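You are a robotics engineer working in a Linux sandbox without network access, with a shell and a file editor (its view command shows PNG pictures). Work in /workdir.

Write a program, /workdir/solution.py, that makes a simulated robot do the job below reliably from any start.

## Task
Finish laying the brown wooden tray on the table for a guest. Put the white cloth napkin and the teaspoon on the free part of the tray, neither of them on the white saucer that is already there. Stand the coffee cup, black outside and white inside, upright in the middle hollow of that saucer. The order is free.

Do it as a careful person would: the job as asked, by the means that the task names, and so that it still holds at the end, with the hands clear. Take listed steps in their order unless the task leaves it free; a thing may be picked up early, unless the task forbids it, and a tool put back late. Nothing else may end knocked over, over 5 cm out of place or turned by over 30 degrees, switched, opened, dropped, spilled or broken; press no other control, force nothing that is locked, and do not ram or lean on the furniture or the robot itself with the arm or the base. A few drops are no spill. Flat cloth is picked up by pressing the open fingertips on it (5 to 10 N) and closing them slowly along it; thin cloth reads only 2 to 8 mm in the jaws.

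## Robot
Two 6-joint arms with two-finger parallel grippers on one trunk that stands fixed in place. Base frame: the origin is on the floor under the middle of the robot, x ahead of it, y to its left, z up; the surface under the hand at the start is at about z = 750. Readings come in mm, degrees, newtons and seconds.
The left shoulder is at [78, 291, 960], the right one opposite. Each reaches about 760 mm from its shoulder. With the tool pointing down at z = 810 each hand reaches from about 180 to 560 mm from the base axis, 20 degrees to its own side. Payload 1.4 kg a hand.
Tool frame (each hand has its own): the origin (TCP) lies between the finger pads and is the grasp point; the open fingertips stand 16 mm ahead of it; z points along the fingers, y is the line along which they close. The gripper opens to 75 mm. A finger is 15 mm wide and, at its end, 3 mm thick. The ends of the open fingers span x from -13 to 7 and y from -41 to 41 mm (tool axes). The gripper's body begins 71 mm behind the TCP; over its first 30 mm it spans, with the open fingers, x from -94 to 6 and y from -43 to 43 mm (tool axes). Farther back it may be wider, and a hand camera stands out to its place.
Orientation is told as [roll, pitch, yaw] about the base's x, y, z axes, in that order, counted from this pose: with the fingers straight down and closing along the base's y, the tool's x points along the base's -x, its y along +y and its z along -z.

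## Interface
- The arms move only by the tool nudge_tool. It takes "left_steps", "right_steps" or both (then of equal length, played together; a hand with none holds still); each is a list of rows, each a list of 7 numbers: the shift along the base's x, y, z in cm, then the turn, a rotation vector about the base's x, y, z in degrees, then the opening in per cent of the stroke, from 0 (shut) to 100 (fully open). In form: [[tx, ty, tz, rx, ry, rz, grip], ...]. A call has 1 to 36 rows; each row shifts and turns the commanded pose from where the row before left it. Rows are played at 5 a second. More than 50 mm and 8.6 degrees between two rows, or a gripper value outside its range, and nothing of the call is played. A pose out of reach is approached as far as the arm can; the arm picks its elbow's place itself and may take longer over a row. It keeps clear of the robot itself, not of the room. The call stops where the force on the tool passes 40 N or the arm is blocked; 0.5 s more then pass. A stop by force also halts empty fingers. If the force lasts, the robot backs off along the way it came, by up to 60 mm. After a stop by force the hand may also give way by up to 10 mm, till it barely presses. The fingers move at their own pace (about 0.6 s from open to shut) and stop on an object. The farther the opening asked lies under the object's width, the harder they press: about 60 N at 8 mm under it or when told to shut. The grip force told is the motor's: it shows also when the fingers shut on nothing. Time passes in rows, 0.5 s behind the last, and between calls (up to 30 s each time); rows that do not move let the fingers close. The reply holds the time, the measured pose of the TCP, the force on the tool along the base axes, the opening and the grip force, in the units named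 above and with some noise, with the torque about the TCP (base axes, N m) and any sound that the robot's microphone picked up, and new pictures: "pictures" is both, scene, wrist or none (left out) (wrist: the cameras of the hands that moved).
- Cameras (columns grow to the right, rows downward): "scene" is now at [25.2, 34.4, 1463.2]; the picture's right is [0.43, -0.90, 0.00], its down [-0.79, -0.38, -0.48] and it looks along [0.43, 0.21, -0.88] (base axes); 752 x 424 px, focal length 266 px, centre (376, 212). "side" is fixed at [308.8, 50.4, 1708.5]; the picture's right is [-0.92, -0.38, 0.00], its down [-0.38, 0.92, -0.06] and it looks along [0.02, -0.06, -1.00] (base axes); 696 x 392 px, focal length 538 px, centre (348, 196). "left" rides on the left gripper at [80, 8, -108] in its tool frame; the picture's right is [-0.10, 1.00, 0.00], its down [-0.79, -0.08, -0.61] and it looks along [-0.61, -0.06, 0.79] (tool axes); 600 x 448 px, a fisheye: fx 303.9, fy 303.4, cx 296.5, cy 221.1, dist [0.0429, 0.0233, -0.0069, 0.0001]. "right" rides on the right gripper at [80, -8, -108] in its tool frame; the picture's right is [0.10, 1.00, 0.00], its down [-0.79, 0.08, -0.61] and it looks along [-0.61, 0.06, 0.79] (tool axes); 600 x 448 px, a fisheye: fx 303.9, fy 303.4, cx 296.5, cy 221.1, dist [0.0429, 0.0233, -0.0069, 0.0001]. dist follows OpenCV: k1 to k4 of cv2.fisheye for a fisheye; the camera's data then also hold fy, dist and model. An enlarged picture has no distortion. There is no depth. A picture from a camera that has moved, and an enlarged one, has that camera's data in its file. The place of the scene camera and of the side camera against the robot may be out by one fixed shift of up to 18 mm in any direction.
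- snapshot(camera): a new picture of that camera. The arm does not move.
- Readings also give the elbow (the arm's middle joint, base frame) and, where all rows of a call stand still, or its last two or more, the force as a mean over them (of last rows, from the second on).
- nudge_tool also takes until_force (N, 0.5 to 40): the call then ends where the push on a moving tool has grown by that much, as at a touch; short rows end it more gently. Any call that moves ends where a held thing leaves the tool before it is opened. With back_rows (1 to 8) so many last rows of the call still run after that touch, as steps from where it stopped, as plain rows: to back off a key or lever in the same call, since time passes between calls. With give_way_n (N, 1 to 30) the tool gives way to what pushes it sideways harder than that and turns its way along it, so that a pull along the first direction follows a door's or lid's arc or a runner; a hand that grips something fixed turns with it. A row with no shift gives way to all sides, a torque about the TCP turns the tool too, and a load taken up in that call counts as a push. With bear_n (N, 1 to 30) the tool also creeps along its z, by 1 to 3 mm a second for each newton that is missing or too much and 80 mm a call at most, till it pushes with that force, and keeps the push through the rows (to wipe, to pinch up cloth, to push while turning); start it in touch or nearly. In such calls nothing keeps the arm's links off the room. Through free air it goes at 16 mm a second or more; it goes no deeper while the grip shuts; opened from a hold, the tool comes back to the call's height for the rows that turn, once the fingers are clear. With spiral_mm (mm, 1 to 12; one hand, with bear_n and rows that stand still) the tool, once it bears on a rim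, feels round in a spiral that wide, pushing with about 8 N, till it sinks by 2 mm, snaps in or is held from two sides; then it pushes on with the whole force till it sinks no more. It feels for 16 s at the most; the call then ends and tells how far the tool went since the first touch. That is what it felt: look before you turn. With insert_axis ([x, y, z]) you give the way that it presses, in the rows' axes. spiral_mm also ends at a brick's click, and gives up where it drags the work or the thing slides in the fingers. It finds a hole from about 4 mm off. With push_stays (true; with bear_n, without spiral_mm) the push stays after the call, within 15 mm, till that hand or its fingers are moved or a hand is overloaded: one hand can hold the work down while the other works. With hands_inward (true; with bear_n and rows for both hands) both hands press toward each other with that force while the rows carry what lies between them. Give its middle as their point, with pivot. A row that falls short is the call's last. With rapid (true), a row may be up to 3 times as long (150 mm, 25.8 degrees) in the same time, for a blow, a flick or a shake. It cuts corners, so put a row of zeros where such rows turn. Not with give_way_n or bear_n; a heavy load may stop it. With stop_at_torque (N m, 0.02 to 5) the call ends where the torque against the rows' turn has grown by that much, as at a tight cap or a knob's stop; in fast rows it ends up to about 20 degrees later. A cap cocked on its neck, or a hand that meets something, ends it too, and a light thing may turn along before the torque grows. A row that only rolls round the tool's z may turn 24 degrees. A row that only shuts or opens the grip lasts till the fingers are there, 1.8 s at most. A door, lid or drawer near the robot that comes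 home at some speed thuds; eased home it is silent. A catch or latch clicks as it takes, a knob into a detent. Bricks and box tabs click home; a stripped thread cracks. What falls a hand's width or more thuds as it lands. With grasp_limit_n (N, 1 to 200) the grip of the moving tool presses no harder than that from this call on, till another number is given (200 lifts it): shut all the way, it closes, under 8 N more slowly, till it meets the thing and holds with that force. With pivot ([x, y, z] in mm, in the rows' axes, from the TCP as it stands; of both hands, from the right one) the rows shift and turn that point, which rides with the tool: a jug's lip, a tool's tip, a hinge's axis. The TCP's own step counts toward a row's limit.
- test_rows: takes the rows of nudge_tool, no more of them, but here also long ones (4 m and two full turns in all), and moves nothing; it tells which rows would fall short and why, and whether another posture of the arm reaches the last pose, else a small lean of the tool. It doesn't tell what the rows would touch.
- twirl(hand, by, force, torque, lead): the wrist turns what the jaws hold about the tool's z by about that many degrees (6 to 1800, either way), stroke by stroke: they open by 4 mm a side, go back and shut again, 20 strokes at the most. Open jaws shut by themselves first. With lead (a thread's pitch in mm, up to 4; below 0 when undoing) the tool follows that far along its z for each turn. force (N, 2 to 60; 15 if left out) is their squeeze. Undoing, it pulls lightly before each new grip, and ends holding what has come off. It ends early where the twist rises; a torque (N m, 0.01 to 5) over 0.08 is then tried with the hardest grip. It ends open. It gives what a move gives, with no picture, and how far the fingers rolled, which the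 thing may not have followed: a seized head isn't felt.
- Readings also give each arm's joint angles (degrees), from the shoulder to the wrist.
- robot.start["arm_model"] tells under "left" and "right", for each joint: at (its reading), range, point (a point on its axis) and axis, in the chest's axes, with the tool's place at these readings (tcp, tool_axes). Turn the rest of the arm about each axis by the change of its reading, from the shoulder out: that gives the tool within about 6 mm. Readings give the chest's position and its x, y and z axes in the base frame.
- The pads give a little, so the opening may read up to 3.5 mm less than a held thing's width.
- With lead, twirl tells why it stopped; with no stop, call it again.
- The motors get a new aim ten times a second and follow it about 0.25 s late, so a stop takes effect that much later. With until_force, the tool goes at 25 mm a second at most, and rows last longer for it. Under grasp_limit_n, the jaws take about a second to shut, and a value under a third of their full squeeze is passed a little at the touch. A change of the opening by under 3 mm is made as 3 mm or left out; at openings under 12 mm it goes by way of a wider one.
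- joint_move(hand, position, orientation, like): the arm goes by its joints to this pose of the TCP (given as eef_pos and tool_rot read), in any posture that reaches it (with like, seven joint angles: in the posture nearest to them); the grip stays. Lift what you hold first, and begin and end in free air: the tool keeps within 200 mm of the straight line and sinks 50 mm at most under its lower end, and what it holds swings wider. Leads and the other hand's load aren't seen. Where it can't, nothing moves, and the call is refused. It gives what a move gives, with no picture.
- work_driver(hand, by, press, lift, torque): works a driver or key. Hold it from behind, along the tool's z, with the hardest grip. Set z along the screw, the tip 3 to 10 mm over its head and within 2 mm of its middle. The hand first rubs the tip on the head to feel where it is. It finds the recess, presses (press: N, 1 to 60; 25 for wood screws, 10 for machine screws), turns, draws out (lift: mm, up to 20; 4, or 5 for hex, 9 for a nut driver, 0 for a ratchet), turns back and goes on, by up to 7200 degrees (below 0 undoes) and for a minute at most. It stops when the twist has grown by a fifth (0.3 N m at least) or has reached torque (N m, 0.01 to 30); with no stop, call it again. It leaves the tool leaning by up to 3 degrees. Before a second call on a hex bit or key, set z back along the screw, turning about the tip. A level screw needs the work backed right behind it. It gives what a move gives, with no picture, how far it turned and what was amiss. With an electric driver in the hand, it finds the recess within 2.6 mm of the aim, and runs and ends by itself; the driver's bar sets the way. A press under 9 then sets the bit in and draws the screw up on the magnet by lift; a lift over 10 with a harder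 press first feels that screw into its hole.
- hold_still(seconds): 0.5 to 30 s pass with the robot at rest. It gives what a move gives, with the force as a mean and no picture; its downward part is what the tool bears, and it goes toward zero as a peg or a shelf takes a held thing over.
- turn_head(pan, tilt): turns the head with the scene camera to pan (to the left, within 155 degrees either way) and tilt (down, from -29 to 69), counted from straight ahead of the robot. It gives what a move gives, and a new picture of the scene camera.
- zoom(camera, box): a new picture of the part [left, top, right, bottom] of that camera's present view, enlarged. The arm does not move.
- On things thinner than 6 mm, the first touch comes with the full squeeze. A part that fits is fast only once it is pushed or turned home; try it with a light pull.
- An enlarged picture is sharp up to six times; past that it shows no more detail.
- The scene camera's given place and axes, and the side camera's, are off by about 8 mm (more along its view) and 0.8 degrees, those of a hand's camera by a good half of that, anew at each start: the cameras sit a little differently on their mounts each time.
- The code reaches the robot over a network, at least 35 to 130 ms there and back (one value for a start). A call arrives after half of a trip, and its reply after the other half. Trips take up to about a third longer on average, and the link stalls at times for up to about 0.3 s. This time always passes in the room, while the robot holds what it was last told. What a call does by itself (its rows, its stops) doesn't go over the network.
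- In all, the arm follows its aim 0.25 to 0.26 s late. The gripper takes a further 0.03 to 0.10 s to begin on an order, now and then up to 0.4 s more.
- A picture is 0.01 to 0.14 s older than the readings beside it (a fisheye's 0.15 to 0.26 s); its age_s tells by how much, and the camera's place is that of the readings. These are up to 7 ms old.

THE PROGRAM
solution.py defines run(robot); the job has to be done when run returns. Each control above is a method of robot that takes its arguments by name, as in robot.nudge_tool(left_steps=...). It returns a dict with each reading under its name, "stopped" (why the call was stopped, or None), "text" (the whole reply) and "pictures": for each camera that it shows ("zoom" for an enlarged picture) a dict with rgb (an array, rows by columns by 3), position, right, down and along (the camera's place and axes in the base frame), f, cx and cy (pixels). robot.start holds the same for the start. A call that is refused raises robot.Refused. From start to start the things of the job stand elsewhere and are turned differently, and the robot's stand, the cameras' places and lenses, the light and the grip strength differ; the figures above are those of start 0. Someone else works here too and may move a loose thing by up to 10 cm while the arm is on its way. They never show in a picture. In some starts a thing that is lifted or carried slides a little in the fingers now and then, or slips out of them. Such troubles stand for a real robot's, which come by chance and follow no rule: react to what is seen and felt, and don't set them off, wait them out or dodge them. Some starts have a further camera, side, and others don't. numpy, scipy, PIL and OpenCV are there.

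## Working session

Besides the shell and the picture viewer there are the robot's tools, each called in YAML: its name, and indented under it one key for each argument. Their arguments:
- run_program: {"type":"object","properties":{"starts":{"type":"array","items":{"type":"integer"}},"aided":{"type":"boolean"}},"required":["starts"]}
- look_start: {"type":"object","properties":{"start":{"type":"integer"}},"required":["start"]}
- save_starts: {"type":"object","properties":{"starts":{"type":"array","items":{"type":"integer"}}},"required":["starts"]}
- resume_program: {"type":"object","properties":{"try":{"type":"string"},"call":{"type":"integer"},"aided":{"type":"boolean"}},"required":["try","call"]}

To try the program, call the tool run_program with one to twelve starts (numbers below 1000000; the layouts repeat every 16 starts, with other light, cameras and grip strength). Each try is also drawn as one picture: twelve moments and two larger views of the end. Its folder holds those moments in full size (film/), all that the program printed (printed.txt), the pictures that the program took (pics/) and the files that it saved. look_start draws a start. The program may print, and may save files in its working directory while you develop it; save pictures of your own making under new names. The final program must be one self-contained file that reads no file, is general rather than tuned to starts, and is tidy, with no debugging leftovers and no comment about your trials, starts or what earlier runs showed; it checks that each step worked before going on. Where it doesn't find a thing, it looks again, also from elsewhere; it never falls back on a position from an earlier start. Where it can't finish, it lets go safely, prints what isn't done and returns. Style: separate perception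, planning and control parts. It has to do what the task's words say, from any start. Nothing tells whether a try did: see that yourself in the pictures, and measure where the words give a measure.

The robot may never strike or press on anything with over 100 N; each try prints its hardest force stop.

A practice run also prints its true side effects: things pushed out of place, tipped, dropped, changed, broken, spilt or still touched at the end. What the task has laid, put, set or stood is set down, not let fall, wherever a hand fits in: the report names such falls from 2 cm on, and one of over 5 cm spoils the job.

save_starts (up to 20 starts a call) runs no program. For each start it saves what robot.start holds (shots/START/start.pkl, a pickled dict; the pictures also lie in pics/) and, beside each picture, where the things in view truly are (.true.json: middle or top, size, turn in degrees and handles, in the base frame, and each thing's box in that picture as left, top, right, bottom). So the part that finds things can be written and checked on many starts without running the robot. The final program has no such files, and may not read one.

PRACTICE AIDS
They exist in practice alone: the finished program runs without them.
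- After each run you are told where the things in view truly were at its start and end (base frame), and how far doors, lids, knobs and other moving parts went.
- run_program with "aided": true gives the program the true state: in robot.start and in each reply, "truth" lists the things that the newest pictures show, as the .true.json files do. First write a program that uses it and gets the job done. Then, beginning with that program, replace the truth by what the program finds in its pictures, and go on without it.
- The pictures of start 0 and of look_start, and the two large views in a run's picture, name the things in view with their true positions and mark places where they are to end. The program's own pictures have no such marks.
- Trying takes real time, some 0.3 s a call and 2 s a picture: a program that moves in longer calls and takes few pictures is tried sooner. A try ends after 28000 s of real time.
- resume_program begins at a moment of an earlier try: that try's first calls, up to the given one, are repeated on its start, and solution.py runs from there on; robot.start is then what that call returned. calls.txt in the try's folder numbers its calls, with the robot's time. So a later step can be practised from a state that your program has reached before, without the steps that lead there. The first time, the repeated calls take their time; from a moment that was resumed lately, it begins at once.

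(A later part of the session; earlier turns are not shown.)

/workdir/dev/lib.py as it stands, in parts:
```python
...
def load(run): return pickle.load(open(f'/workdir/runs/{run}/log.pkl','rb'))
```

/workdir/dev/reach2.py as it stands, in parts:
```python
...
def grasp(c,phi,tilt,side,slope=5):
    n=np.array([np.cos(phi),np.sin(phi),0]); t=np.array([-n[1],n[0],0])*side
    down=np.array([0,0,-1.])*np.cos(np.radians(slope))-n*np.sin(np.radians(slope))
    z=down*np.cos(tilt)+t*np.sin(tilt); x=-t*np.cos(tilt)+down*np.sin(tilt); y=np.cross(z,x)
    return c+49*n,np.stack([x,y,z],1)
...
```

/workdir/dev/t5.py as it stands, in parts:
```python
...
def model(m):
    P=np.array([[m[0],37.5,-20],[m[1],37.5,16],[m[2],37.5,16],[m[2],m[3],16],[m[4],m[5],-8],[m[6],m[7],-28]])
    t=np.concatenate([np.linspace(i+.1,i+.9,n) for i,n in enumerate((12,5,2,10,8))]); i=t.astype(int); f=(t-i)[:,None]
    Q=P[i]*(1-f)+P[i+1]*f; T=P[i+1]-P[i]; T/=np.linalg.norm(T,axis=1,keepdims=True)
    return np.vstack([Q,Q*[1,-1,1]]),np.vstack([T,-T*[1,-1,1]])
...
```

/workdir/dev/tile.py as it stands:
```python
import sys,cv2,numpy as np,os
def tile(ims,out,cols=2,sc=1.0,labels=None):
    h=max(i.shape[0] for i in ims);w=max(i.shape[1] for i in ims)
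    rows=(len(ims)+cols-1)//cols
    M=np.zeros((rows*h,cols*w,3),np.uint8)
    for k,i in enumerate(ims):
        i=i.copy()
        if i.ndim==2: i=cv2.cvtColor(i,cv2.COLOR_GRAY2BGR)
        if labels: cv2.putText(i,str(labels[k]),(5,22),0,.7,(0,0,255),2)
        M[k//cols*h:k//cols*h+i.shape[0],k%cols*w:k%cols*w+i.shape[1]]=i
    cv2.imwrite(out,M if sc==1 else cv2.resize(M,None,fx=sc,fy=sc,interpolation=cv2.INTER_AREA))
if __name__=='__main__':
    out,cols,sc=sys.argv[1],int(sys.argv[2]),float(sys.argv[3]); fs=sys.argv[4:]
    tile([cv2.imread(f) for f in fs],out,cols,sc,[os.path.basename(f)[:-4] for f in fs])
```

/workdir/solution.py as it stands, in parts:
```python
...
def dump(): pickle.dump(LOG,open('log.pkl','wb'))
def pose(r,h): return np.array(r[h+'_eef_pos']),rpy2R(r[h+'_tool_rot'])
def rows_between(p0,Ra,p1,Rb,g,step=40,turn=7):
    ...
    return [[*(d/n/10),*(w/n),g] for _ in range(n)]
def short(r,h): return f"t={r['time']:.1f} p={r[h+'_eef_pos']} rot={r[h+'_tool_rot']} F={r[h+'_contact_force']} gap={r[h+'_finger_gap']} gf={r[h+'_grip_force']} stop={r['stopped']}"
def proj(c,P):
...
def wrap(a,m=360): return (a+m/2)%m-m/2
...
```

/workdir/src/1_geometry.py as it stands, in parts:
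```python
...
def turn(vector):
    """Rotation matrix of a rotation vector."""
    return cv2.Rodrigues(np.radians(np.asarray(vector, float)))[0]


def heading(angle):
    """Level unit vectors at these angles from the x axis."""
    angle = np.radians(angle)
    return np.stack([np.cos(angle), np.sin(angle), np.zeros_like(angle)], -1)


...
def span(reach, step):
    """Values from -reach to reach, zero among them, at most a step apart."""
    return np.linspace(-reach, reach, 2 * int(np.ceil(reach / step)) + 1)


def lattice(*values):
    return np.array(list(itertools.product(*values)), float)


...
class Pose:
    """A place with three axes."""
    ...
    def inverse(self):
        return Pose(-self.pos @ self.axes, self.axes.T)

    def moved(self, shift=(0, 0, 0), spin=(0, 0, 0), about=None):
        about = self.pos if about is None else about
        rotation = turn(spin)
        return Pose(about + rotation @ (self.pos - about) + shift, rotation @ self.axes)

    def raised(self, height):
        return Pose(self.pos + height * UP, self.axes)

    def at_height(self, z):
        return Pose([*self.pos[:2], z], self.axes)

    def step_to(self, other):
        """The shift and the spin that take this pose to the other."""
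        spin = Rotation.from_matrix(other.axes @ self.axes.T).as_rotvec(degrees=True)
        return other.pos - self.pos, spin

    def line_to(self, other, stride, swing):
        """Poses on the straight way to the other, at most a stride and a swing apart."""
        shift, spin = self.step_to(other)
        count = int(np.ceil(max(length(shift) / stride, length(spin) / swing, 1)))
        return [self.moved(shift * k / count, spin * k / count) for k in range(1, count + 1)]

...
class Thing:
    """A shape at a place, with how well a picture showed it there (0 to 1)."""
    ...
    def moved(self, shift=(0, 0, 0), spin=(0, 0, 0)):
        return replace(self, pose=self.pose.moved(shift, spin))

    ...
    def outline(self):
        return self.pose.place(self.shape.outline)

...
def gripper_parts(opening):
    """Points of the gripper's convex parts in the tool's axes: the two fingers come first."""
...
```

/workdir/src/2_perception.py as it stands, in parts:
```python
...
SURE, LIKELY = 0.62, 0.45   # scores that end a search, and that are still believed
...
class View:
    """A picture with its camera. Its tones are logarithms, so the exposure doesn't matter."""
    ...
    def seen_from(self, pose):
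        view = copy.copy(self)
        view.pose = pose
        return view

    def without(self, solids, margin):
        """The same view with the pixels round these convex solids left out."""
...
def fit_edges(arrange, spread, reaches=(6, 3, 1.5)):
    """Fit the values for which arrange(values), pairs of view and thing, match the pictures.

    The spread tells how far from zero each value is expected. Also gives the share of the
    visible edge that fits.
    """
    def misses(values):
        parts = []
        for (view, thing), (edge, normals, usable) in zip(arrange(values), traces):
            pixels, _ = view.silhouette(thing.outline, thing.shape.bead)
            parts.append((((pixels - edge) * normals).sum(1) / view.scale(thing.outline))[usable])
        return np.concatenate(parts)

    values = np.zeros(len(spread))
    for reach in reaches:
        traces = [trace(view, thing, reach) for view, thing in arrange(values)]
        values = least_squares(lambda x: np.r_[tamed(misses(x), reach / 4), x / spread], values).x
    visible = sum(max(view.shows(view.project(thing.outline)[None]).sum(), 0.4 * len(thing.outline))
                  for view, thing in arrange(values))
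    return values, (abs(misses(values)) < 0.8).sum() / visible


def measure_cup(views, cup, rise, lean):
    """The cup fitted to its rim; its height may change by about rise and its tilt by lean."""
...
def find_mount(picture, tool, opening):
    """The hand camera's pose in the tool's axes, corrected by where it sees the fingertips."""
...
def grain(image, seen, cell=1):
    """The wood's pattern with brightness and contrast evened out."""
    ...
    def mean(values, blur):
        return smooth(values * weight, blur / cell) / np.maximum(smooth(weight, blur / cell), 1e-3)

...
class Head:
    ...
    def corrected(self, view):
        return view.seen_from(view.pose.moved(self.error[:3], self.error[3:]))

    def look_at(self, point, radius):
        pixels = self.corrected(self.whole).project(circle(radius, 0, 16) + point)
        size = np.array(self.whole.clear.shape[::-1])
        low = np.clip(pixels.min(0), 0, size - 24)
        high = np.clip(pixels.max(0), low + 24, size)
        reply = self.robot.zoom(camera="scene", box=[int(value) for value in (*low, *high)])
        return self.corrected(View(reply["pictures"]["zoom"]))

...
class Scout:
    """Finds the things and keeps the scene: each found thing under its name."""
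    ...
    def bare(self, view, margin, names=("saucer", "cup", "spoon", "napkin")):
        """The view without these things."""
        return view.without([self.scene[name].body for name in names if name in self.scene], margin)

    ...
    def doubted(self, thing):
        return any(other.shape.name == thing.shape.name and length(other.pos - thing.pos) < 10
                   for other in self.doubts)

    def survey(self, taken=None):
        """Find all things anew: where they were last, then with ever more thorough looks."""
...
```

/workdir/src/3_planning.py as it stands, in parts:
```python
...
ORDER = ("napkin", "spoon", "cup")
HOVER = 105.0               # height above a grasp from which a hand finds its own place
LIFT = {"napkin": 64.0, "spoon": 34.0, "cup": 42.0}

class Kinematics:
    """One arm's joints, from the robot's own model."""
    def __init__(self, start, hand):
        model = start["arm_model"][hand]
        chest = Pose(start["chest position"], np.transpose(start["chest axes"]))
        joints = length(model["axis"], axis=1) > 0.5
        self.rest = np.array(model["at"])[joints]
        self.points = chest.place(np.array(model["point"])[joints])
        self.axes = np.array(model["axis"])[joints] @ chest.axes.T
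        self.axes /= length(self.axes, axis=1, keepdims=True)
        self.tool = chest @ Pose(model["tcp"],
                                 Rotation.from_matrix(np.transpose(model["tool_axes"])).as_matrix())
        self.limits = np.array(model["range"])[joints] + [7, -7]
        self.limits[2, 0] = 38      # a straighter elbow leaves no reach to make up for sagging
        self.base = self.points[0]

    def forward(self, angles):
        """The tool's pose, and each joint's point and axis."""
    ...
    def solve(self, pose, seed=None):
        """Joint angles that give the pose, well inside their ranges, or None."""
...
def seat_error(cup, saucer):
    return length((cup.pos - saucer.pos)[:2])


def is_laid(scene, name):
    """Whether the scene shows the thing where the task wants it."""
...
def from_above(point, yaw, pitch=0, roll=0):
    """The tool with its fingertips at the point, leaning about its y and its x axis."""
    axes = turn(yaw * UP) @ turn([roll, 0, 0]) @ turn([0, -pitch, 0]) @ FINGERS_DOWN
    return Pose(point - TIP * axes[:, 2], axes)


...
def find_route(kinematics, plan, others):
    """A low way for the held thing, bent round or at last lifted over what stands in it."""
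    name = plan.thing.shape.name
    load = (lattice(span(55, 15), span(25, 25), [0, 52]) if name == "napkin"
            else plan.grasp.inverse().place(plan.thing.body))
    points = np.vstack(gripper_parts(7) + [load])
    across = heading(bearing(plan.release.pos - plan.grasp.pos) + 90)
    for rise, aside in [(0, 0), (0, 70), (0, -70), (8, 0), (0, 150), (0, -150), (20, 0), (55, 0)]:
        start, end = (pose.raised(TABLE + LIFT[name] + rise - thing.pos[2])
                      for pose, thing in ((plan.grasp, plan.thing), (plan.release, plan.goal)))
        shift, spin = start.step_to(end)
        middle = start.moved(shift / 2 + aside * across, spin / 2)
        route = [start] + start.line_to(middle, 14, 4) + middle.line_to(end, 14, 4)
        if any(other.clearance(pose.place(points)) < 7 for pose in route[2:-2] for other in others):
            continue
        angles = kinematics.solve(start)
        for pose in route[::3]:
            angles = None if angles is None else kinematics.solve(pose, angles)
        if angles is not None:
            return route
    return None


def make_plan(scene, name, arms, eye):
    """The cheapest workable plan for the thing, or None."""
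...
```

```bash
cd /workdir/src && python3 - <<'EOF'
s=open('2_perception.py').read()
s+='''
    def track_cup(self, guess, gripper):
        """The cup in a hand and the saucer under it, in one close-up past the gripper's parts."""
        saucer = self.scene["saucer"]
        view = self.head.look_at((guess.outline.mean(0) + saucer.outline.mean(0)) / 2, 115)
        view = view.without(gripper, 8)
        cup = measure_cup([view], settle(view, guess, 30), 2.5, 6)
        return cup, settle(view.without([cup.body], 4), saucer, 6)
'''
open('2_perception.py','w').write(s)
EOF
cat > 4_control.py <<'EOF'


# ======================================================================================
# Control
# ======================================================================================

CRUISE = 880.0              # the TCP's least height on the way between jobs
TRIES = 5                   # for each thing
HELD_GAP = {"napkin": (1.5, 14), "spoon": (2, 12), "cup": (3.5, 12)}


class Trouble(Exception):
    """A step didn't work. The hand withdraws, and the table is surveyed again."""


class Arm:
    """One arm. It rests off its command, so each move starts from where it is read to be."""

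    def __init__(self, robot, hand):
        self.robot, self.hand = robot, hand
        self.reading = robot.start
        self.kinematics = Kinematics(robot.start, hand)
        self.shift, self.twist = np.zeros(3), np.eye(3)     # from the read pose to the true one
        self.command = self.read_pose
        self.opening = STROKE
        self.mount = find_mount(robot.start["pictures"][hand], self.read_pose, self.gap)

    def read(self, name):
        return np.array(self.reading[f"{self.hand}_{name}"])

    @property
    def read_pose(self):
        rotation = Rotation.from_euler("xyz", self.read("tool_rot"), degrees=True).as_matrix()
        return Pose(self.read("eef_pos"), rotation @ FINGERS_DOWN)

    @property
    def pose(self):
        return Pose(self.read_pose.pos + self.shift, self.read_pose.axes @ self.twist)

    @property
    def gap(self):
        return float(self.read("finger_gap"))

    @property
    def lead(self):
        """How far the command runs ahead of the reading: a shift and a spin."""
        return np.concatenate(self.read_pose.step_to(self.command))

    @property
    def parts(self):
        return [self.pose.place(part) for part in gripper_parts(self.gap)]

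    def send(self, steps, openings=None, **options):
        """Play steps, each a shift and a spin, with these openings."""
        openings = [self.opening] * len(steps) if openings is None else openings
        rows = [[float(value) for value in (*step[:3] / 10, *step[3:], 100 * opening / STROKE)]
                for step, opening in zip(steps, openings)]
        self.opening = openings[-1]
        for first in range(0, len(rows), 36):
            self.reading = self.robot.nudge_tool(**{f"{self.hand}_steps": rows[first:first + 36]},
                                                 **options)
            if self.reading["stopped"]:
                raise Trouble(self.reading["stopped"])
        for step in steps:
            self.command = self.command.moved(step[:3], step[3:])

    def grip(self, openings, **options):
        self.send(np.zeros((len(openings), 6)), list(openings), **options)

    def follow(self, waypoints, stride):
        """Lead the tool through the waypoints, by at most a stride a row, and let it come to rest."""
        poses = [self.pose]
        for waypoint in waypoints:
            poses += poses[-1].line_to(waypoint, stride, min(8, 2 + stride / 5))
        steps = [np.concatenate(a.step_to(b)) for a, b in zip(poses, poses[1:])]
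        self.send(steps + [np.zeros(6)])

    def reach(self, pose, near=2.0, stride=15):
        """Go to the pose, and push on against friction and sagging till the hand is near it."""
        def miss():
            shift, spin = self.pose.step_to(pose)
            return np.hypot(length(shift), 1.5 * length(spin))

        idle = 0
        for attempt in range(8):
            before = miss()
            if before < near:
                return
            self.follow([pose], stride)
            idle += miss() if attempt and miss() > 0.75 * before else 0
            if idle > 45:
                raise Trouble("the hand doesn't get to its aim")

    def travel(self, pose):
        """Rise clear of the things, and go to the pose along the joints' own way."""
        if self.pose.pos[2] < CRUISE - 15:
            self.follow([self.pose.at_height(CRUISE + 10)], 20)
        first, last = self.read("joint angles")[self.kinematics.joints], self.kinematics.solve(pose)
        count = int(np.ceil(max(abs(last - first) / [3, 4, 5, 6, 7, 7]))) + 1
        way = [self.kinematics.forward(angles)[0] for angles in np.linspace(first, last, count)[1:]]
        floor = min(CRUISE, pose.pos[2])
        self.follow([step.at_height(max(floor, step.pos[2])) for step in way], 40)

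    def descend(self, pose, beyond=0.0):
        """Come down on the pose and up to so far beyond it; tells whether the hand met something."""
        pressed = 0
        while (height := self.pose.pos[2] - pose.pos[2]) > 1 - beyond:
            step = min(np.clip(height / 2, 5, 14), height + beyond)
            self.follow([pose.raised(height - step)], max(2.5, step / 3))
            short = self.pose.pos[2] - pose.pos[2] - (height - step)
            pressed = pressed + short if short > step / 2 else 0
            if pressed > (7 if beyond and height < 10 else 22):
                return True
        return False

    def ease_off(self, height):
        """Take the weight off the fingertips till they have risen by so much."""
        top = self.pose.pos[2] + height
        for _ in range(8):
            if self.pose.pos[2] < top:
                self.send([np.array([0, 0, 3.5, 0, 0, 0])])

    def park(self):
        side = np.sign(self.kinematics.base[1])
        self.travel(Pose([300, 450 * side, 1020], turn(30 * side * UP) @ FINGERS_DOWN))

    def look(self):
        """A view from the hand's camera, without the gripper itself."""
        self.grip([self.opening] * 2, pictures="wrist")
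        view = View(self.reading["pictures"][self.hand]).seen_from(self.pose @ self.mount)
        return view.without(self.parts[:3], 6)

    def believe(self, pose):
        """Take this as the tool's true pose, unless it is further off than the arm ever is."""
        shift, spin = self.read_pose.step_to(pose)
        plausible = length(shift) < 50 and length(spin) < 10
        if plausible:
            self.shift, self.twist = shift, self.read_pose.axes.T @ pose.axes
        return plausible

    def locate(self, scout, load=()):
        """Find the hand's true pose from the table's grain; tells whether that worked."""
        view = scout.bare(self.look(), 8).without([self.pose.place(part) for part in load], 8)
        camera = scout.grain.locate(view, self.pose.pos)
        return camera is not None and self.believe(camera @ self.mount.inverse())


class Transfer:
    """Carries out one plan: approach, take, carry, put."""

    def __init__(self, arm, scout, plan):
        self.arm, self.scout, self.plan = arm, scout, plan
        self.name = plan.thing.shape.name
        self.grasp = plan.grasp
        self.lifted = False
        self.free_lead = None       # the arm's lead before it took the thing's weight

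    def run(self):
        try:
            self.approach()
            self.take()
            self.carry()
            {"napkin": self.put_napkin, "spoon": self.put_spoon, "cup": self.put_cup}[self.name]()
        except Trouble:
            if self.lifted and self.holds():
                self.put_back()
            raise

    def holds(self):
        least, most = HELD_GAP[self.name]
        return least < self.arm.gap < most

    def check_hold(self):
        if not self.holds():
            raise Trouble(f"it isn't in the fingers ({self.arm.gap:.1f} mm between them)")

    def approach(self):
        """Hover just over the thing, and aim at it as the hand's own camera now sees it."""
        arm, thing = self.arm, self.plan.thing
        arm.opening = self.plan.opening
        arm.travel(self.grasp.raised(HOVER))
        located = arm.locate(self.scout)
        arm.reach(self.grasp.raised(46 if thing.shape is CUP else 36), near=4)
        view = arm.look()
        seen = settle(view, thing, 15 if located else 36, 12)
        if thing.shape is CUP and seen.score > LIKELY:
            seen = measure_cup([view], seen, *((2.5, 1) if located else (8, 4)))
        if seen.score > (LIKELY + 0.1 if thing.shape.exact else LIKELY):
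            if length(seen.pos - thing.pos) > (12 if located else 45):
                raise Trouble("it has been moved")
            if thing.shape is CUP:
                standing = Pose([*seen.pos[:2], thing.pos[2]], thing.pose.axes)
                arm.believe(standing @ seen.pose.inverse() @ arm.pose)
                seen = replace(seen, pose=standing)
            self.grasp = seen.pose @ thing.pose.inverse() @ self.grasp
        elif not self.scout.doubted(thing):
            self.scout.doubts.append(thing)
            raise Trouble("the hand doesn't see it where the head did")
        arm.reach(self.grasp.at_height(arm.pose.pos[2] - 6))

    def take(self):
        arm, opening = self.arm, self.plan.opening
        if self.name == "spoon":
            if not arm.descend(self.grasp, 12) or arm.pose.pos[2] > self.grasp.pos[2] + 16:
                raise Trouble("the fingertips don't find the surface beside it")
            arm.ease_off(2)
        elif arm.descend(self.grasp.raised(8 if self.name == "napkin" else 0)):
            raise Trouble("the fingers meet something on the way down")
        self.free_lead = arm.lead
        if self.name == "napkin":
            arm.grip([opening] * 3 + list(np.linspace(opening, 0, 20)), bear_n=7)
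        else:
            arm.grip(list(np.linspace(opening, 0, 8)[1:]) + [0, 0])
        if not self.holds():
            gap = arm.gap
            arm.grip([opening] * 4)
            raise Trouble(f"the grasp missed ({gap:.1f} mm between the fingers)")

    def carry(self):
        arm, route = self.arm, self.plan.route
        self.lifted = True
        arm.reach(self.grasp.at_height(route[0].pos[2]), near=5, stride=8)
        self.check_hold()
        arm.follow(route[1:], 15)
        arm.reach(route[-1], near=5)
        self.check_hold()

    def touch_down(self, pose):
        if not self.arm.descend(pose, 16):
            raise Trouble("nothing bears it")
        self.check_hold()

    def let_go(self, opening):
        """Hand the weight over, so that the arm doesn't spring, then open slowly and rise."""
        arm = self.arm
        if self.name == "cup":
            arm.send([(self.free_lead - arm.lead) / 5] * 5)
        arm.grip(list(np.linspace(arm.gap + 3, opening, int(opening / 5))) + [opening])
        self.lifted = False
        arm.follow([arm.pose.raised(50)], 8)

    def put_back(self):
        """Return the thing to where it was taken from."""
        arm, route = self.arm, self.plan.route
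        nearest = np.argmin([length(pose.pos - arm.pose.pos) for pose in route])
        try:
            arm.follow([arm.pose.at_height(route[nearest].pos[2])] + route[nearest::-1], 12)
            arm.descend(self.grasp, 16)
        finally:
            self.let_go(self.plan.opening)

    def put_napkin(self):
        self.arm.locate(self.scout, [HANGING_CLOTH])
        self.arm.reach(self.plan.release.at_height(self.arm.pose.pos[2] - 6), near=4)
        self.touch_down(self.plan.release.raised(3))
        self.let_go(STROKE)

    def put_spoon(self):
        self.arm.locate(self.scout, [self.plan.grasp.inverse().place(self.plan.thing.body)])
        self.arm.reach(self.plan.release.at_height(self.arm.pose.pos[2] - 6), near=3)
        self.touch_down(self.plan.release.raised(1))
        self.let_go(22)

    def put_cup(self):
        """Steer the cup over the hollow by what the head sees, set it down, and check the seat."""
        arm = self.arm
        taken = self.plan.grasp.inverse() @ self.plan.thing.pose
        for height in (26, 12, 10, 10):
            for _ in range(3):
                cup, release = self.sight_cup(taken)
                shift, spin = arm.pose.step_to(release.raised(height))
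                if length(shift[:2]) < 2.5 and length(spin) < 2 and abs(shift[2]) < 5:
                    break
                arm.reach(release.raised(height), near=1.5, stride=5)
            if height > 20:
                continue
            self.touch_down(release)
            cup, release = self.sight_cup(taken, standing=True)
            if seat_error(cup, self.scout.scene["saucer"]) < 3.5:
                break
            arm.reach(arm.pose.raised(10), near=3, stride=4)
        else:
            self.touch_down(release)
        self.let_go(self.plan.opening)

    def sight_cup(self, taken, standing=False):
        """The held cup as the head sees it, and the tool's pose that would stand it in the hollow."""
        arm, scene = self.arm, self.scout.scene
        self.check_hold()
        guess = Thing(CUP, arm.pose @ taken)
        if standing:
            guess = replace(guess, pose=guess.pose.at_height(scene["saucer"].pos[2] + HOLLOW + 0.5))
        cup, saucer = self.scout.track_cup(guess, arm.parts)
        if saucer.score < LIKELY - 0.1:
            raise Trouble("the saucer isn't where it was")
        cup = cup if cup.score > LIKELY else guess
        seated = Pose(saucer.pos + HOLLOW * UP, turn(cup.pose.yaw * UP))
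        return cup, seated @ cup.pose.inverse() @ arm.pose


class Job:
    """Surveys the table, lays the next thing, and goes on till the survey shows all in place."""

    def __init__(self, robot):
        self.robot = robot
        self.arms = {hand: Arm(robot, hand) for hand in ("left", "right")}
        for arm in self.arms.values():
            arm.park()
        self.scout = Scout(robot, self.look_from_hands)

    def look_from_hands(self):
        views = []
        for arm in self.arms.values():
            side = np.sign(arm.kinematics.base[1])
            for place, yaw in (([430, 230 * side, 1000], 0), ([280, 90 * side, 1000], -35 * side)):
                arm.travel(Pose(place, turn(yaw * UP) @ FINGERS_DOWN))
                views.append(arm.look())
            arm.park()
        return views

    def next_plan(self, tries):
        scene = self.scout.scene
        eye = self.scout.head.corrected(self.scout.head.whole)
        for name in ORDER:
            if {name, "tray", "saucer"} <= scene.keys() and tries[name] < TRIES:
                plan = None if is_laid(scene, name) else make_plan(scene, name, self.arms, eye)
                if plan:
                    return plan
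        return None

    def work(self):
        tries = dict.fromkeys(ORDER, 0)
        while plan := self.next_plan(tries):
            name, arm = plan.thing.shape.name, self.arms[plan.hand]
            tries[name] += 1
            try:
                Transfer(arm, self.scout, plan).run()
            except (Trouble, self.robot.Refused) as trouble:
                print(f"The {name}: {trouble}. Looking again.")
            arm.park()
            self.scout.survey()

    def report(self):
        scene = self.scout.scene
        for name in Scout.SHAPES:
            if name not in scene:
                print(f"Not done: the {name} can't be found.")
            elif name in ORDER and not is_laid(scene, name):
                print(f"Not done: the {name} isn't in its place.")
        if all(is_laid(scene, name) for name in ORDER):
            print("The tray is laid.")


def run(robot):
    try:
        job = Job(robot)
        job.work()
        job.report()
    except (Trouble, robot.Refused) as trouble:
        print(f"Not done: the tray isn't fully laid, because an arm was stopped ({trouble}).")
EOF
python3 - <<'EOF'
s=open('/workdir/src/3_planning.py').read()
s=s.replace('''        joints = length(model["axis"], axis=1) > 0.5
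''','''        self.joints = joints = length(model["axis"], axis=1) > 0.5
''')
s=s.replace('''    load = (lattice(span(55, 15), span(25, 25), [0, 52]) if name == "napkin"
            else plan.grasp.inverse().place(plan.thing.body))
''','''    load = HANGING_CLOTH if name == "napkin" else plan.grasp.inverse().place(plan.thing.body)
''')
s=s.replace('''LIFT = {''','''HANGING_CLOTH = lattice(span(55, 15), span(25, 25), [0, 52])    # in the tool's axes
LIFT = {''')
open('/workdir/src/3_planning.py','w').write(s)
EOF
cat > /workdir/dev/wrap.py <<'EOF'


# ---------------- development wrapper (not part of the final program)
import pickle as _pk, time as _tm, traceback as _tb
np.set_printoptions(precision=1,suppress=True,linewidth=200)
_LOG=[]; _NOTE=[]; _T={}
def _say(*a): _NOTE.append(f'[{len(_LOG)}] '+' '.join(str(x) for x in a))
class _Rob:
    def __init__(s,r): s._r=r; s.start=r.start; s.Refused=r.Refused; _LOG.append(('start',{},r.start))
    def __getattr__(s,n):
        def f(**k):
            r=getattr(s._r,n)(**k); _LOG.append((n,k,r))
            for t in r.get('truth',[]) or []: _T[t['name']+('T' if 'top' in t and t['name']=='saucer' else '')]=t
            return r
        return f
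def _hook(cls,name,after):
    old=getattr(cls,name)
    def new(s,*a,**k):
        r=old(s,*a,**k); after(s,r,*a,**k); return r
    setattr(cls,name,new)
def _th(t): return f'{t.shape.name} {t.pos} yaw {t.pose.yaw:.0f} tilt {t.pose.tilt:.1f} sc {t.score:.2f}'
def _tr(name):
    t=_T.get({'cup':'coffee cup','spoon':'teaspoon','napkin':'cloth napkin'}[name]); 
    if not t: return ''
    if name=='cup': return f"TRUE rel {np.array(t['centre'][:2])-14.5*heading(t['yaw'])[:2]-_T['saucerT']['top'][:2]} tilt {t['tilt']} z {t['foot_top_z']}"
    return f"TRUE {t['centre']} {t.get('yaw')}"
_hook(Scout,'survey',lambda s,r,*a:_say('SURVEY',' | '.join(_th(t) for t in s.scene.values()),[n for n in ORDER if is_laid(s.scene,n)]))
_hook(Head,'calibrate',lambda s,r,*a:_say('head',s.error))
_hook(Scout,'track_cup',lambda s,r,g,p:_say('  track rel',r[0].pos-r[1].pos-7*UP,f'tilt {r[0].pose.tilt:.1f} sc {r[0].score:.2f}/{r[1].score:.2f} guess',g.pos-r[1].pos-7*UP,_tr('cup')))
_hook(Arm,'locate',lambda s,r,*a:_say('  locate',s.hand,r,s.shift,Pose([0,0,0]).step_to(Pose([0,0,0],s.twist))[1]))
_hook(Arm,'descend',lambda s,r,p,*a:_say('  descend',r,s.pose.pos-p.pos,s.pose.step_to(p)[1],'lead',s.lead,'F',s.read('contact_force')))
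_hook(Arm,'reach',lambda s,r,p,**k:_say('  reach',s.pose.pos-p.pos,s.pose.step_to(p)[1],'lead',s.lead))
_hook(Transfer,'approach',lambda s,r:_say(' approached, shift',s.plan.grasp.step_to(s.grasp)))
_hook(Transfer,'take',lambda s,r:_say(' took gap',s.arm.gap))
_hook(Transfer,'carry',lambda s,r:_say(' carried gap',s.arm.gap))
_hook(Transfer,'let_go',lambda s,r,o:_say(' let go; goal',s.plan.goal.pos))
_hook(Job,'next_plan',lambda s,p,t:p and _say('PLAN',p.thing.shape.name,p.hand,f'open {p.opening:.0f} tilt {p.grasp.tilt:.0f}/{p.release.tilt:.0f} route {len(p.route)} z {p.route[0].pos[2]:.0f}'))
_settle=settle
def settle(view,thing,reach,swing=0.):
    r=_settle(view,thing,reach,swing)
    if view.fisheye is not None: _say('  hand sees',r.pos-thing.pos,f'{wrap(r.pose.yaw-thing.pose.yaw):.1f} sc {r.score:.2f}')
    return r
_print=print
def print(*a): _say('PRINT',*a); _print(*a)
_run=run
def run(robot):
    t=_tm.process_time()
    try: _run(_Rob(robot))
    except Exception: _say(_tb.format_exc()); raise
    finally:
        _say('cpu',round(_tm.process_time()-t)); open('notes.txt','w').write('\n'.join(_NOTE)+'\n')
        for n,k,r in _LOG: r.pop('text',None)
        _pk.dump(_LOG,open('log.pkl','wb'))
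EOF
cat > /workdir/dev/build.sh <<'EOF'
cd /workdir; cat src/[0-9]*.py > solution.py; [ "$1" = final ] || cat dev/wrap.py >> solution.py; python3 -m py_compile solution.py && wc -l solution.py
EOF
cd /workdir && sh dev/build.sh && df -h /workdir | tail -1 && du -sh runs shots
```

```text
1388 solution.py
/dev/vda        252G  2.2G   80G   3% /
415M	runs
276M	shots
```

run_program:
  starts: [0]
  aided: true

```text
start 0: the program crashed; ended at 0 s after 0 calls; force stops 0; side effects: none; picture: runs/011_start0/film.png
truly, at the start (base frame, mm): cloth napkin middle [287.0, -14.0, 752.0], its own corners [[295.0, 65.0, 751.0], [281.0, 58.0, 753.0], [286.0, 57.0, 753.0], [290.0, 59.0, 755.0]], 28% lying open; tray top [448.0, -96.0, 754.0], turned -134.0 degrees; teaspoon middle [278.0, 87.0, 757.0], turned 39.0 degrees; coffee cup middle [544.0, 245.0, 784.0], turned 5.0 degrees; saucer top [505.0, -65.0, 761.0], turned -135.0 degrees; wooden tray middle [448.0, -96.0, 757.0], turned -134.0 degrees; saucer middle [505.0, -65.0, 765.0], turned -135.0 degrees
truly, at the end (base frame, mm): cloth napkin middle [287.0, -14.0, 752.0], its own corners [[295.0, 65.0, 751.0], [281.0, 58.0, 753.0], [286.0, 57.0, 753.0], [290.0, 59.0, 755.0]], 28% lying open; tray top [448.0, -96.0, 754.0], turned -134.0 degrees; teaspoon middle [278.0, 87.0, 757.0], turned 39.0 degrees; coffee cup middle [544.0, 245.0, 784.0], turned 5.0 degrees; saucer top [505.0, -65.0, 761.0], turned -135.0 degrees; wooden tray middle [448.0, -96.0, 757.0], turned -134.0 degrees; saucer middle [505.0, -65.0, 765.0], turned -135.0 degrees
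Traceback (most recent call last):
  File "solution.py", line 1383, in run
    try: _run(_Rob(robot))
         ~~~~^^^^^^^^^^^^^
  File "solution.py", line 1331, in run
    job = Job(robot)
  File "solution.py", line 1283, in __init__
    arm.park()
    ~~~~~~~~^^
  File "solution.py", line 1100, in park
    self.travel(Pose([300, 450 * side, 1020], turn(30 * side * UP) @ FINGERS_DOWN))
    ~~~~~~~~~~~^^^^^^^^^^^^^^^^^^^^^^^^^^^^^^^^^^^^^^^^^^^^^^^^^^^^^^^^^^^^^^^^^^^^
  File "solution.py", line 1074, in travel
    count = int(np.ceil(max(abs(last - first) / [3, 4, 5, 6, 7, 7]))) + 1
                                ~~~~~^~~~~~~
TypeError: unsupported operand type(s) for -: 'NoneType' and 'float'
```

```bash
cd /workdir && wc -l src/*.py && cat > dev/p4.py <<'EOF'
from lib import *
st=pickle.load(open('shots/0/start.pkl','rb'))
for h,side in(('left',1),('right',-1)):
    k=Kinematics(st,h)
    for p,y in (([300,450,1020],30),([300,450,990],30),([300,450,960],30),([430,230,1000],0),([430,230,960],0),([280,90,1000],-35),([280,90,960],-35)):
        print(h,p,[k.solve(from_above(np.array(p)*[1,side,1]-TIP*UP,y*side,pitch)) for pitch in (0,10)])
print(load('006_start2')[1][1]['left_joint angles'])
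EOF
python3 dev/p4.py
```

```text
  233 src/1_geometry.py
  511 src/2_perception.py
  231 src/3_planning.py
  360 src/4_control.py
 1335 total
left [300, 450, 1020] [None, array([-31.9,   2.8,  91.9,  75.4,  89.7,  -1.9])]
left [300, 450, 990] [array([-31.7,  12. ,  89. ,  79. ,  90. ,  -1.7]), array([-31.9,   2.1,  99.4,  68.5,  89.7,  -1.9])]
left [300, 450, 960] [array([-31.7,  12.1,  95.7,  72.2,  90. ,  -1.7]), array([-31.9,   2.2, 106. ,  61.8,  89.7,  -1.9])]
left [430, 230, 1000] [None, array([ 10.4,  23.9,  70.1,  76.2,  91.8,  10.3])]
left [430, 230, 960] [None, array([ 10.4,  23. ,  80.4,  66.7,  91.8,  10.3])]
left [280, 90, 1000] [None, array([ 43.4,   6.9,  91.8,  71.3,  91.4,   8.2])]
left [280, 90, 960] [array([ 42.6,  16.7,  89.9,  73.4,  90. ,   7.6]), array([  43.4,    6.8,  101. ,   62.3,   91.4,    8.2])]
right [300, 450, 1020] [None, array([-32. ,   2.8,  91.7,  75.5,  89.7,  -1.9])]
right [300, 450, 990] [array([-31.8,  12. ,  89. ,  79. ,  90. ,  -1.8]), array([-31.9,   2.1,  99.4,  68.5,  89.7,  -1.9])]
right [300, 450, 960] [array([-31.8,  12.1,  95.7,  72.2,  90. ,  -1.8]), array([-31.9,   2.2, 106. ,  61.8,  89.7,  -1.9])]
right [430, 230, 1000] [None, array([ 10.4,  23.8,  70.2,  76.1,  91.8,  10.2])]
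right [430, 230, 960] [None, array([ 10.4,  23. ,  80.5,  66.7,  91.8,  10.2])]
right [280, 90, 1000] [None, array([ 43.3,   6.9,  91.9,  71.3,  91.4,   8.2])]
right [280, 90, 960] [array([ 42.6,  16.7,  90. ,  73.4,  90. ,   7.6]), array([  43.3,    6.8,  101.1,   62.2,   91.4,    8.2])]
[-31.6, 12.7, 0.0, 80.2, 86.8, 90.0, -1.5]
```

```bash
cd /workdir && python3 - <<'EOF'
s=open('src/4_control.py').read()
s=s.replace("self.travel(Pose([300, 450 * side, 1020], turn(30 * side * UP) @ FINGERS_DOWN))","self.travel(from_above([310, 460 * side, 1000], 30 * side, 10))")
s=s.replace('''(([430, 230 * side, 1000], 0), ([280, 90 * side, 1000], -35 * side)):
                arm.travel(Pose(place, turn(yaw * UP) @ FINGERS_DOWN))''','''(([430, 230 * side, 970], 0), ([280, 90 * side, 970], -35 * side)):
                arm.travel(from_above(place, yaw, 10))''')
open('src/4_control.py','w').write(s)
EOF
sh dev/build.sh
```

```text
1388 solution.py
```

run_program:
  starts: [0]
  aided: true

```text
start 0: the program ran to its end; ended at 242 s after 156 calls; force stops 0; side effects: none; picture: runs/012_start0/film.png
truly, at the start (base frame, mm): cloth napkin middle [287.0, -14.0, 752.0], its own corners [[295.0, 65.0, 751.0], [281.0, 58.0, 753.0], [286.0, 57.0, 753.0], [290.0, 59.0, 755.0]], 28% lying open; tray top [448.0, -96.0, 754.0], turned -134.0 degrees; teaspoon middle [278.0, 87.0, 757.0], turned 39.0 degrees; coffee cup middle [544.0, 245.0, 784.0], turned 5.0 degrees; saucer top [505.0, -65.0, 761.0], turned -135.0 degrees; wooden tray middle [448.0, -96.0, 757.0], turned -134.0 degrees; saucer middle [505.0, -65.0, 765.0], turned -135.0 degrees
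truly, at the end (base frame, mm): cloth napkin middle [409.0, -172.0, 758.0], its own corners [[485.0, -174.0, 755.0], [477.0, -165.0, 756.0], [477.0, -171.0, 757.0], [482.0, -172.0, 759.0]], 26% lying open; tray top [448.0, -96.0, 754.0], turned -134.0 degrees; teaspoon middle [360.0, -84.0, 761.0], turned 46.0 degrees; coffee cup middle [520.0, -65.0, 796.0], turned 7.0 degrees; saucer top [505.0, -66.0, 761.0], turned -135.0 degrees
The tray is laid.
```

```bash
cd /workdir && cat runs/012_start0/notes.txt
```

```text
[9] head [ 0.   0.  -1.1 -0.3 -0.4  0. ]
[14] SURVEY tray [ 438.3 -100.8  750. ] yaw 46 tilt 0.0 sc 0.80 | saucer [495.  -69.2 754. ] yaw 0 tilt 0.0 sc 0.99 | cup [517.1 239.1 749.9] yaw -0 tilt 0.8 sc 0.99 | spoon [268.6  83.3 750. ] yaw 40 tilt 0.0 sc 0.95 | napkin [277.7 -18.7 750. ] yaw 44 tilt 0.0 sc 0.94 []
[14] PLAN napkin right open 75 tilt 0/0 route 23 z 830
[16]   locate right True [-12.9   3.9  -0.5] [-0.2 -3.4 -3.5]
[17]   reach [-0.7  1.3  2.8] [-0.3  0.2 -0.5] lead [ 3.   0.8 -5.2 -0.3 -0.2 -0.5]
[18]   hand sees [0. 0. 0.] 0.0 sc 0.95
[19]   reach [1.2 1.3 0. ] [-0.2  0.2 -0. ] lead [ 1.7 -0.5 -5.2 -0.5 -0.  -0.5]
[19]  approached, shift (array([0., 0., 0.]), array([0., 0., 0.]))
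[22]   descend False [-0.8 -1.9  0.6] [ 0.3 -0.1  0.1] lead [-0.8 -1.6 -4.7 -0.4  0.3 -0.2] F [-1.6 -1.9  0.4]
[23]  took gap 3.5
[25]   reach [1.4 1.  0.8] [ 0.1  0.2 -0. ] lead [ 3.   2.  28.2  0.6 -0.8  0.1]
[28]   reach [2.8 1.1 3.1] [-0.3  0.8  0.2] lead [ 0.7 -0.3 16.8 -0.   1.  -0.9]
[28]  carried gap 3.3
[29]   locate right True [-10.   -3.9   2.5] [-3.  -1.8 -3.9]
[31]   reach [ 0.2  0.1 -0.1] [-0.2 -0.2  0.2] lead [ 3.6  0.2 20.5 -0.6  0.1 -0.4]
[38]   descend True [-0.3 -0.1  0.8] [-0.2 -0.2 -0.2] lead [ 2.6  0.5  9.8 -0.1 -0.2 -0.6] F [-1.6 -0.5  6.5]
[40]  let go; goal [ 401.4 -179.8  754. ]
[53] SURVEY tray [ 438.3 -100.8  750. ] yaw 46 tilt 0.0 sc 0.80 | saucer [495.  -69.8 754. ] yaw 0 tilt 0.0 sc 0.99 | cup [517.2 239.2 749.9] yaw 4 tilt 0.8 sc 0.99 | spoon [268.6  83.3 750. ] yaw 39 tilt 0.0 sc 0.95 | napkin [ 400.7 -177.5  754. ] yaw 45 tilt 0.0 sc 0.94 ['napkin']
[53] PLAN spoon right open 34 tilt 0/0 route 15 z 800
[55]   locate right True [-14.3   5.2  -2.6] [-1.  -3.1 -3.3]
[57]   reach [-0.8 -1.6 -3.3] [ 0.3 -0.2  0. ] lead [ 1.3 -1.4 18.  -0.2  0.6  0.1]
[58]   hand sees [ 0.  -0.8  0. ] 0.0 sc 0.93
[60]   reach [-0.3 -1.  -1.4] [-0.  -0.1 -0.1] lead [ 0.5 -0.6 18.2 -0.4  0.5 -0.1]
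[60]  approached, shift (array([ 0. , -0.8,  0. ]), array([0., 0., 0.]))
[65]   descend True [0.  0.5 0.2] [-0.2 -0.1  0. ] lead [-0.7 -4.3  8.4 -0.9  0.4  0.1] F [-1.3 -1.5  5.2]
[73]  took gap 6.4
[75]   reach [ 0.3 -0.1  0.1] [ 0.  -0.2  0. ] lead [ 5.   3.9 32.6  1.2 -1.1 -0.1]
[78]   reach [0.5 0.  2.4] [-0.2  0.2 -0.1] lead [ 2.  -1.6 19.2 -0.7 -0.1 -0.2]
[78]  carried gap 6.4
[79]   locate right True [-9.8  2.9  0.4] [ 0.5 -3.2 -3.6]
[81]   reach [ 0.3  0.  -0.5] [-0.1 -0.  -0.1] lead [-0.9 -0.6 18.7 -0.2  0.7 -0.5]
[85]   descend True [0.4 0.5 5.3] [ 0.  -0.1  0.3] lead [-0.6 -2.8  9.9 -0.1  0.4  0.3] F [0.  1.4 6.9]
[87]  let go; goal [345.6 -93.5 754. ]
[100] SURVEY tray [ 438.3 -100.8  750. ] yaw 46 tilt 0.0 sc 0.80 | saucer [495.  -69.8 754. ] yaw 0 tilt 0.0 sc 0.99 | cup [517.2 239.1 749.9] yaw 4 tilt 0.8 sc 0.99 | spoon [351.9 -87.5 754. ] yaw 46 tilt 0.0 sc 0.95 | napkin [ 400.7 -177.6  754. ] yaw 45 tilt 0.0 sc 0.94 ['napkin', 'spoon']
[100] PLAN cup left open 42 tilt 25/25 route 25 z 851
[102]   locate left True [-14.2  -3.3   3.2] [-2.  -1.5 -0.3]
[103]   reach [-0.  -1.5  1.3] [-0.2  0.1  0.2] lead [ 2.5  0.1 -2.7 -0.5 -0.3 -0.1]
[104]   hand sees [0.  3.3 0. ] 0.0 sc 0.95
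[109]   reach [-0.3  0.  -0.6] [ 0.  -0.3 -0. ] lead [ 1.4  0.3  4.6  0.4 -0.7 -0.2]
[109]  approached, shift (array([2.3, 2. , 0. ]), array([ 0.,  0., -0.]))
[115]   descend False [ 0.2  0.2 -0.3] [-0.2  0.2  0. ] lead [-1.7 -1.7 -5.9 -0.1  0.8  0.2] F [-1.4 -0.5  1.2]
[116]  took gap 7.0
[118]   reach [-0.9  2.8 -1.1] [-0.8 -0.6 -0.3] lead [12.4 -4.1 21.3 -1.  -3.8 -0.3]
[120]   reach [ 1.2  1.2 -0.2] [-0.6  0.2  0.2] lead [  6.5 -10.3  13.6  -2.2  -2.    0.3]
[120]  carried gap 6.4
[121]   track rel [11.   0.1 30. ] tilt 2.2 sc 0.95/1.00 guess [ 1.3  1.5 30.3] TRUE rel [ 8.6 -0. ] tilt 3 z [789.0, 865.0]
[129]   reach [ 0.4 -0.2  2. ] [ 0.   0.1 -0.1] lead [  9.6 -10.2  23.5  -2.7  -3.   -0.2]
[130]   track rel [-1.1 -0.8 28. ] tilt 0.4 sc 0.92/1.00 guess [-9.4  1.5 28.6] TRUE rel [-1.4 -0.8] tilt 1 z [788.0, 859.0]
[131]   track rel [-1.  -0.8 28. ] tilt 0.4 sc 0.92/1.00 guess [-9.4  1.5 28.6] TRUE rel [-1.4 -0.8] tilt 1 z [788.0, 859.0]
[133]   reach [ 0.3 -0.3  1. ] [0.2 0.3 0.2] lead [ 8.4 -8.9 10.9 -2.4 -1.8  0.3]
[134]   track rel [-0.4 -2.  13.4] tilt 0.2 sc 0.86/0.99 guess [-7.6  1.3 13.7] TRUE rel [-1.4 -1.8] tilt 1 z [774.0, 845.0]
[139]   descend True [ 0.9 -0.8 -0.8] [0.4 0.2 0.1] lead [ 6.4 -4.9 -1.7 -1.  -1.   0.3] F [-3.8  1.5  1.4]
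[140]   track rel [ 1.3 -1.9  0.4] tilt 0.7 sc 0.83/0.99 guess [-6.1  2.1  0.5] TRUE rel [ 0.6 -0.8] tilt 1 z [760.0, 833.0]
[143]  let go; goal [495.  -69.8 761. ]
[157] SURVEY tray [ 438.3 -100.8  750. ] yaw 46 tilt 0.0 sc 0.70 | saucer [495.5 -69.2 754. ] yaw 0 tilt 0.0 sc 0.76 | cup [495.3 -71.2 761. ] yaw -88 tilt 0.9 sc 0.82 | spoon [351.9 -88.1 754. ] yaw 46 tilt 0.0 sc 0.95 | napkin [ 400.4 -177.5  754. ] yaw 45 tilt 0.0 sc 0.94 ['napkin', 'spoon', 'cup']
[157] PRINT The tray is laid.
[157] cpu 27
```

View /workdir/runs/012_start0/film.png

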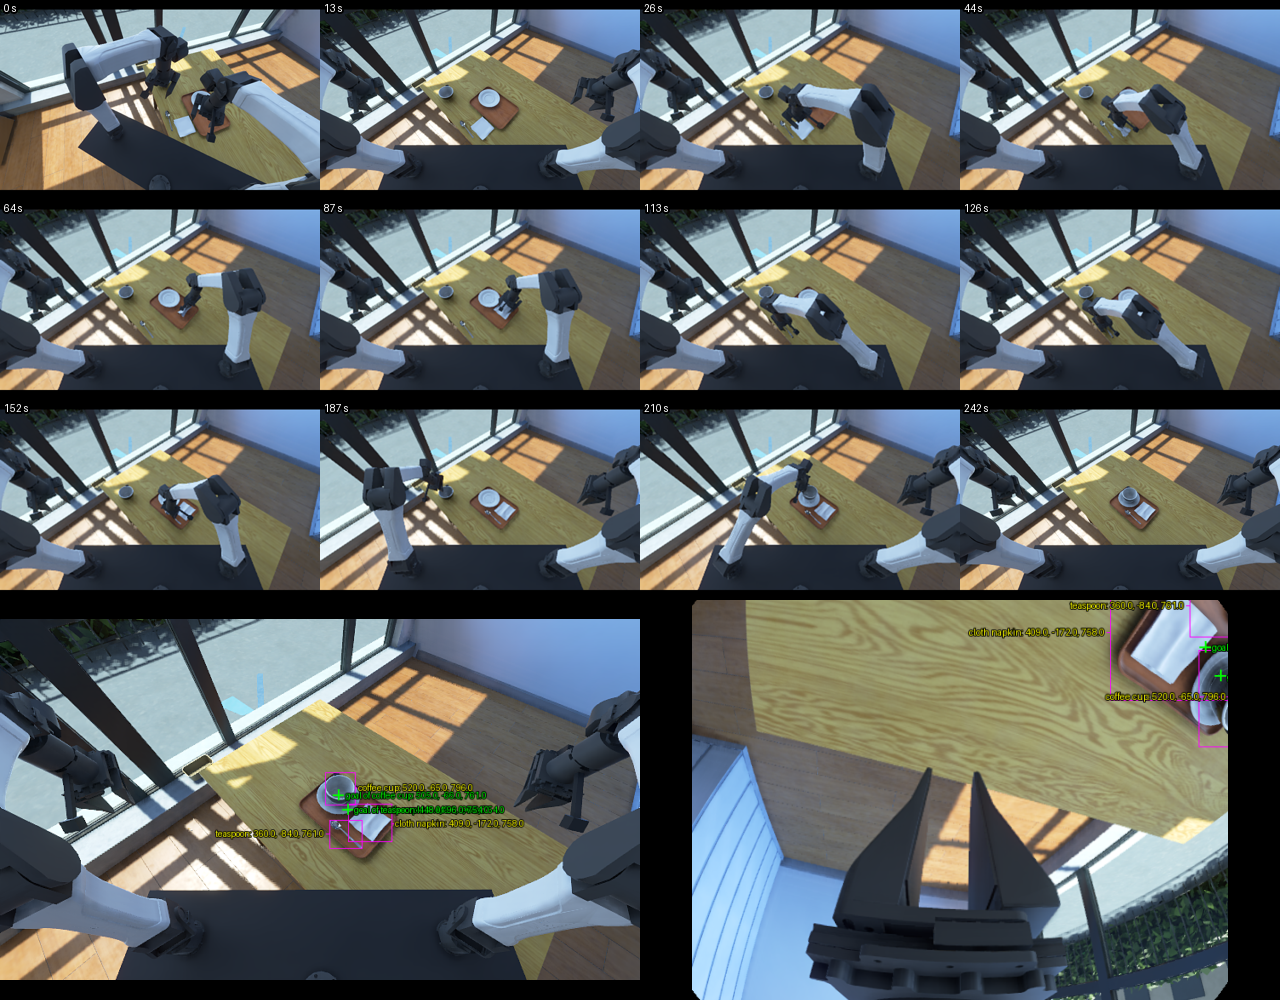

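```bash
cd /workdir && cat > dev/show.py <<'EOF'
import sys,pickle,glob; sys.path.insert(0,'dev')
from tile import *
# show.py RUN cols scale idx... (a-b ranges; negative = from the end)
L=pickle.load(open(sys.argv[1]+'/log.pkl','rb')); idx=[]
for a in sys.argv[4:]:
    if ':' in a: lo,hi=a.split(':'); idx+=range(int(lo),int(hi)+1)
    else: idx.append(int(a))
ims=[];lab=[]
for i in idx:
    for c,p in L[i][2].get('pictures',{}).items(): ims.append(p['rgb'][:,:,::-1]);lab.append(f'{i%len(L)} {c}')
tile(ims,'dev/t.png',int(sys.argv[2]),float(sys.argv[3]),lab)
EOF
python3 dev/show.py runs/012_start0 3 0.7 28 78 120 139 145 -1; du -sh runs/012_start0; cat runs/012_start0/pics/$(ls runs/012_start0/pics | grep json | tail -1) | head -c 300; ls runs/012_start0/film
```

```text
88M	runs/012_start0
{"position": [38.1, 0.2, 1467.8], "right": [0.0012, -1.0, 0.0], "down": [-0.8473, -0.0011, -0.531], "along": [0.531, 0.0007, -0.8473], "f": 1565.6, "cx": 34.4, "cy": 53.0, "age_s": 0.03}00_0s.png
01_13s.png
02_26s.png
03_44s.png
04_64s.png
05_87s.png
06_113s.png
07_126s.png
08_152s.png
09_187s.png
10_210s.png
11_242s.png
```

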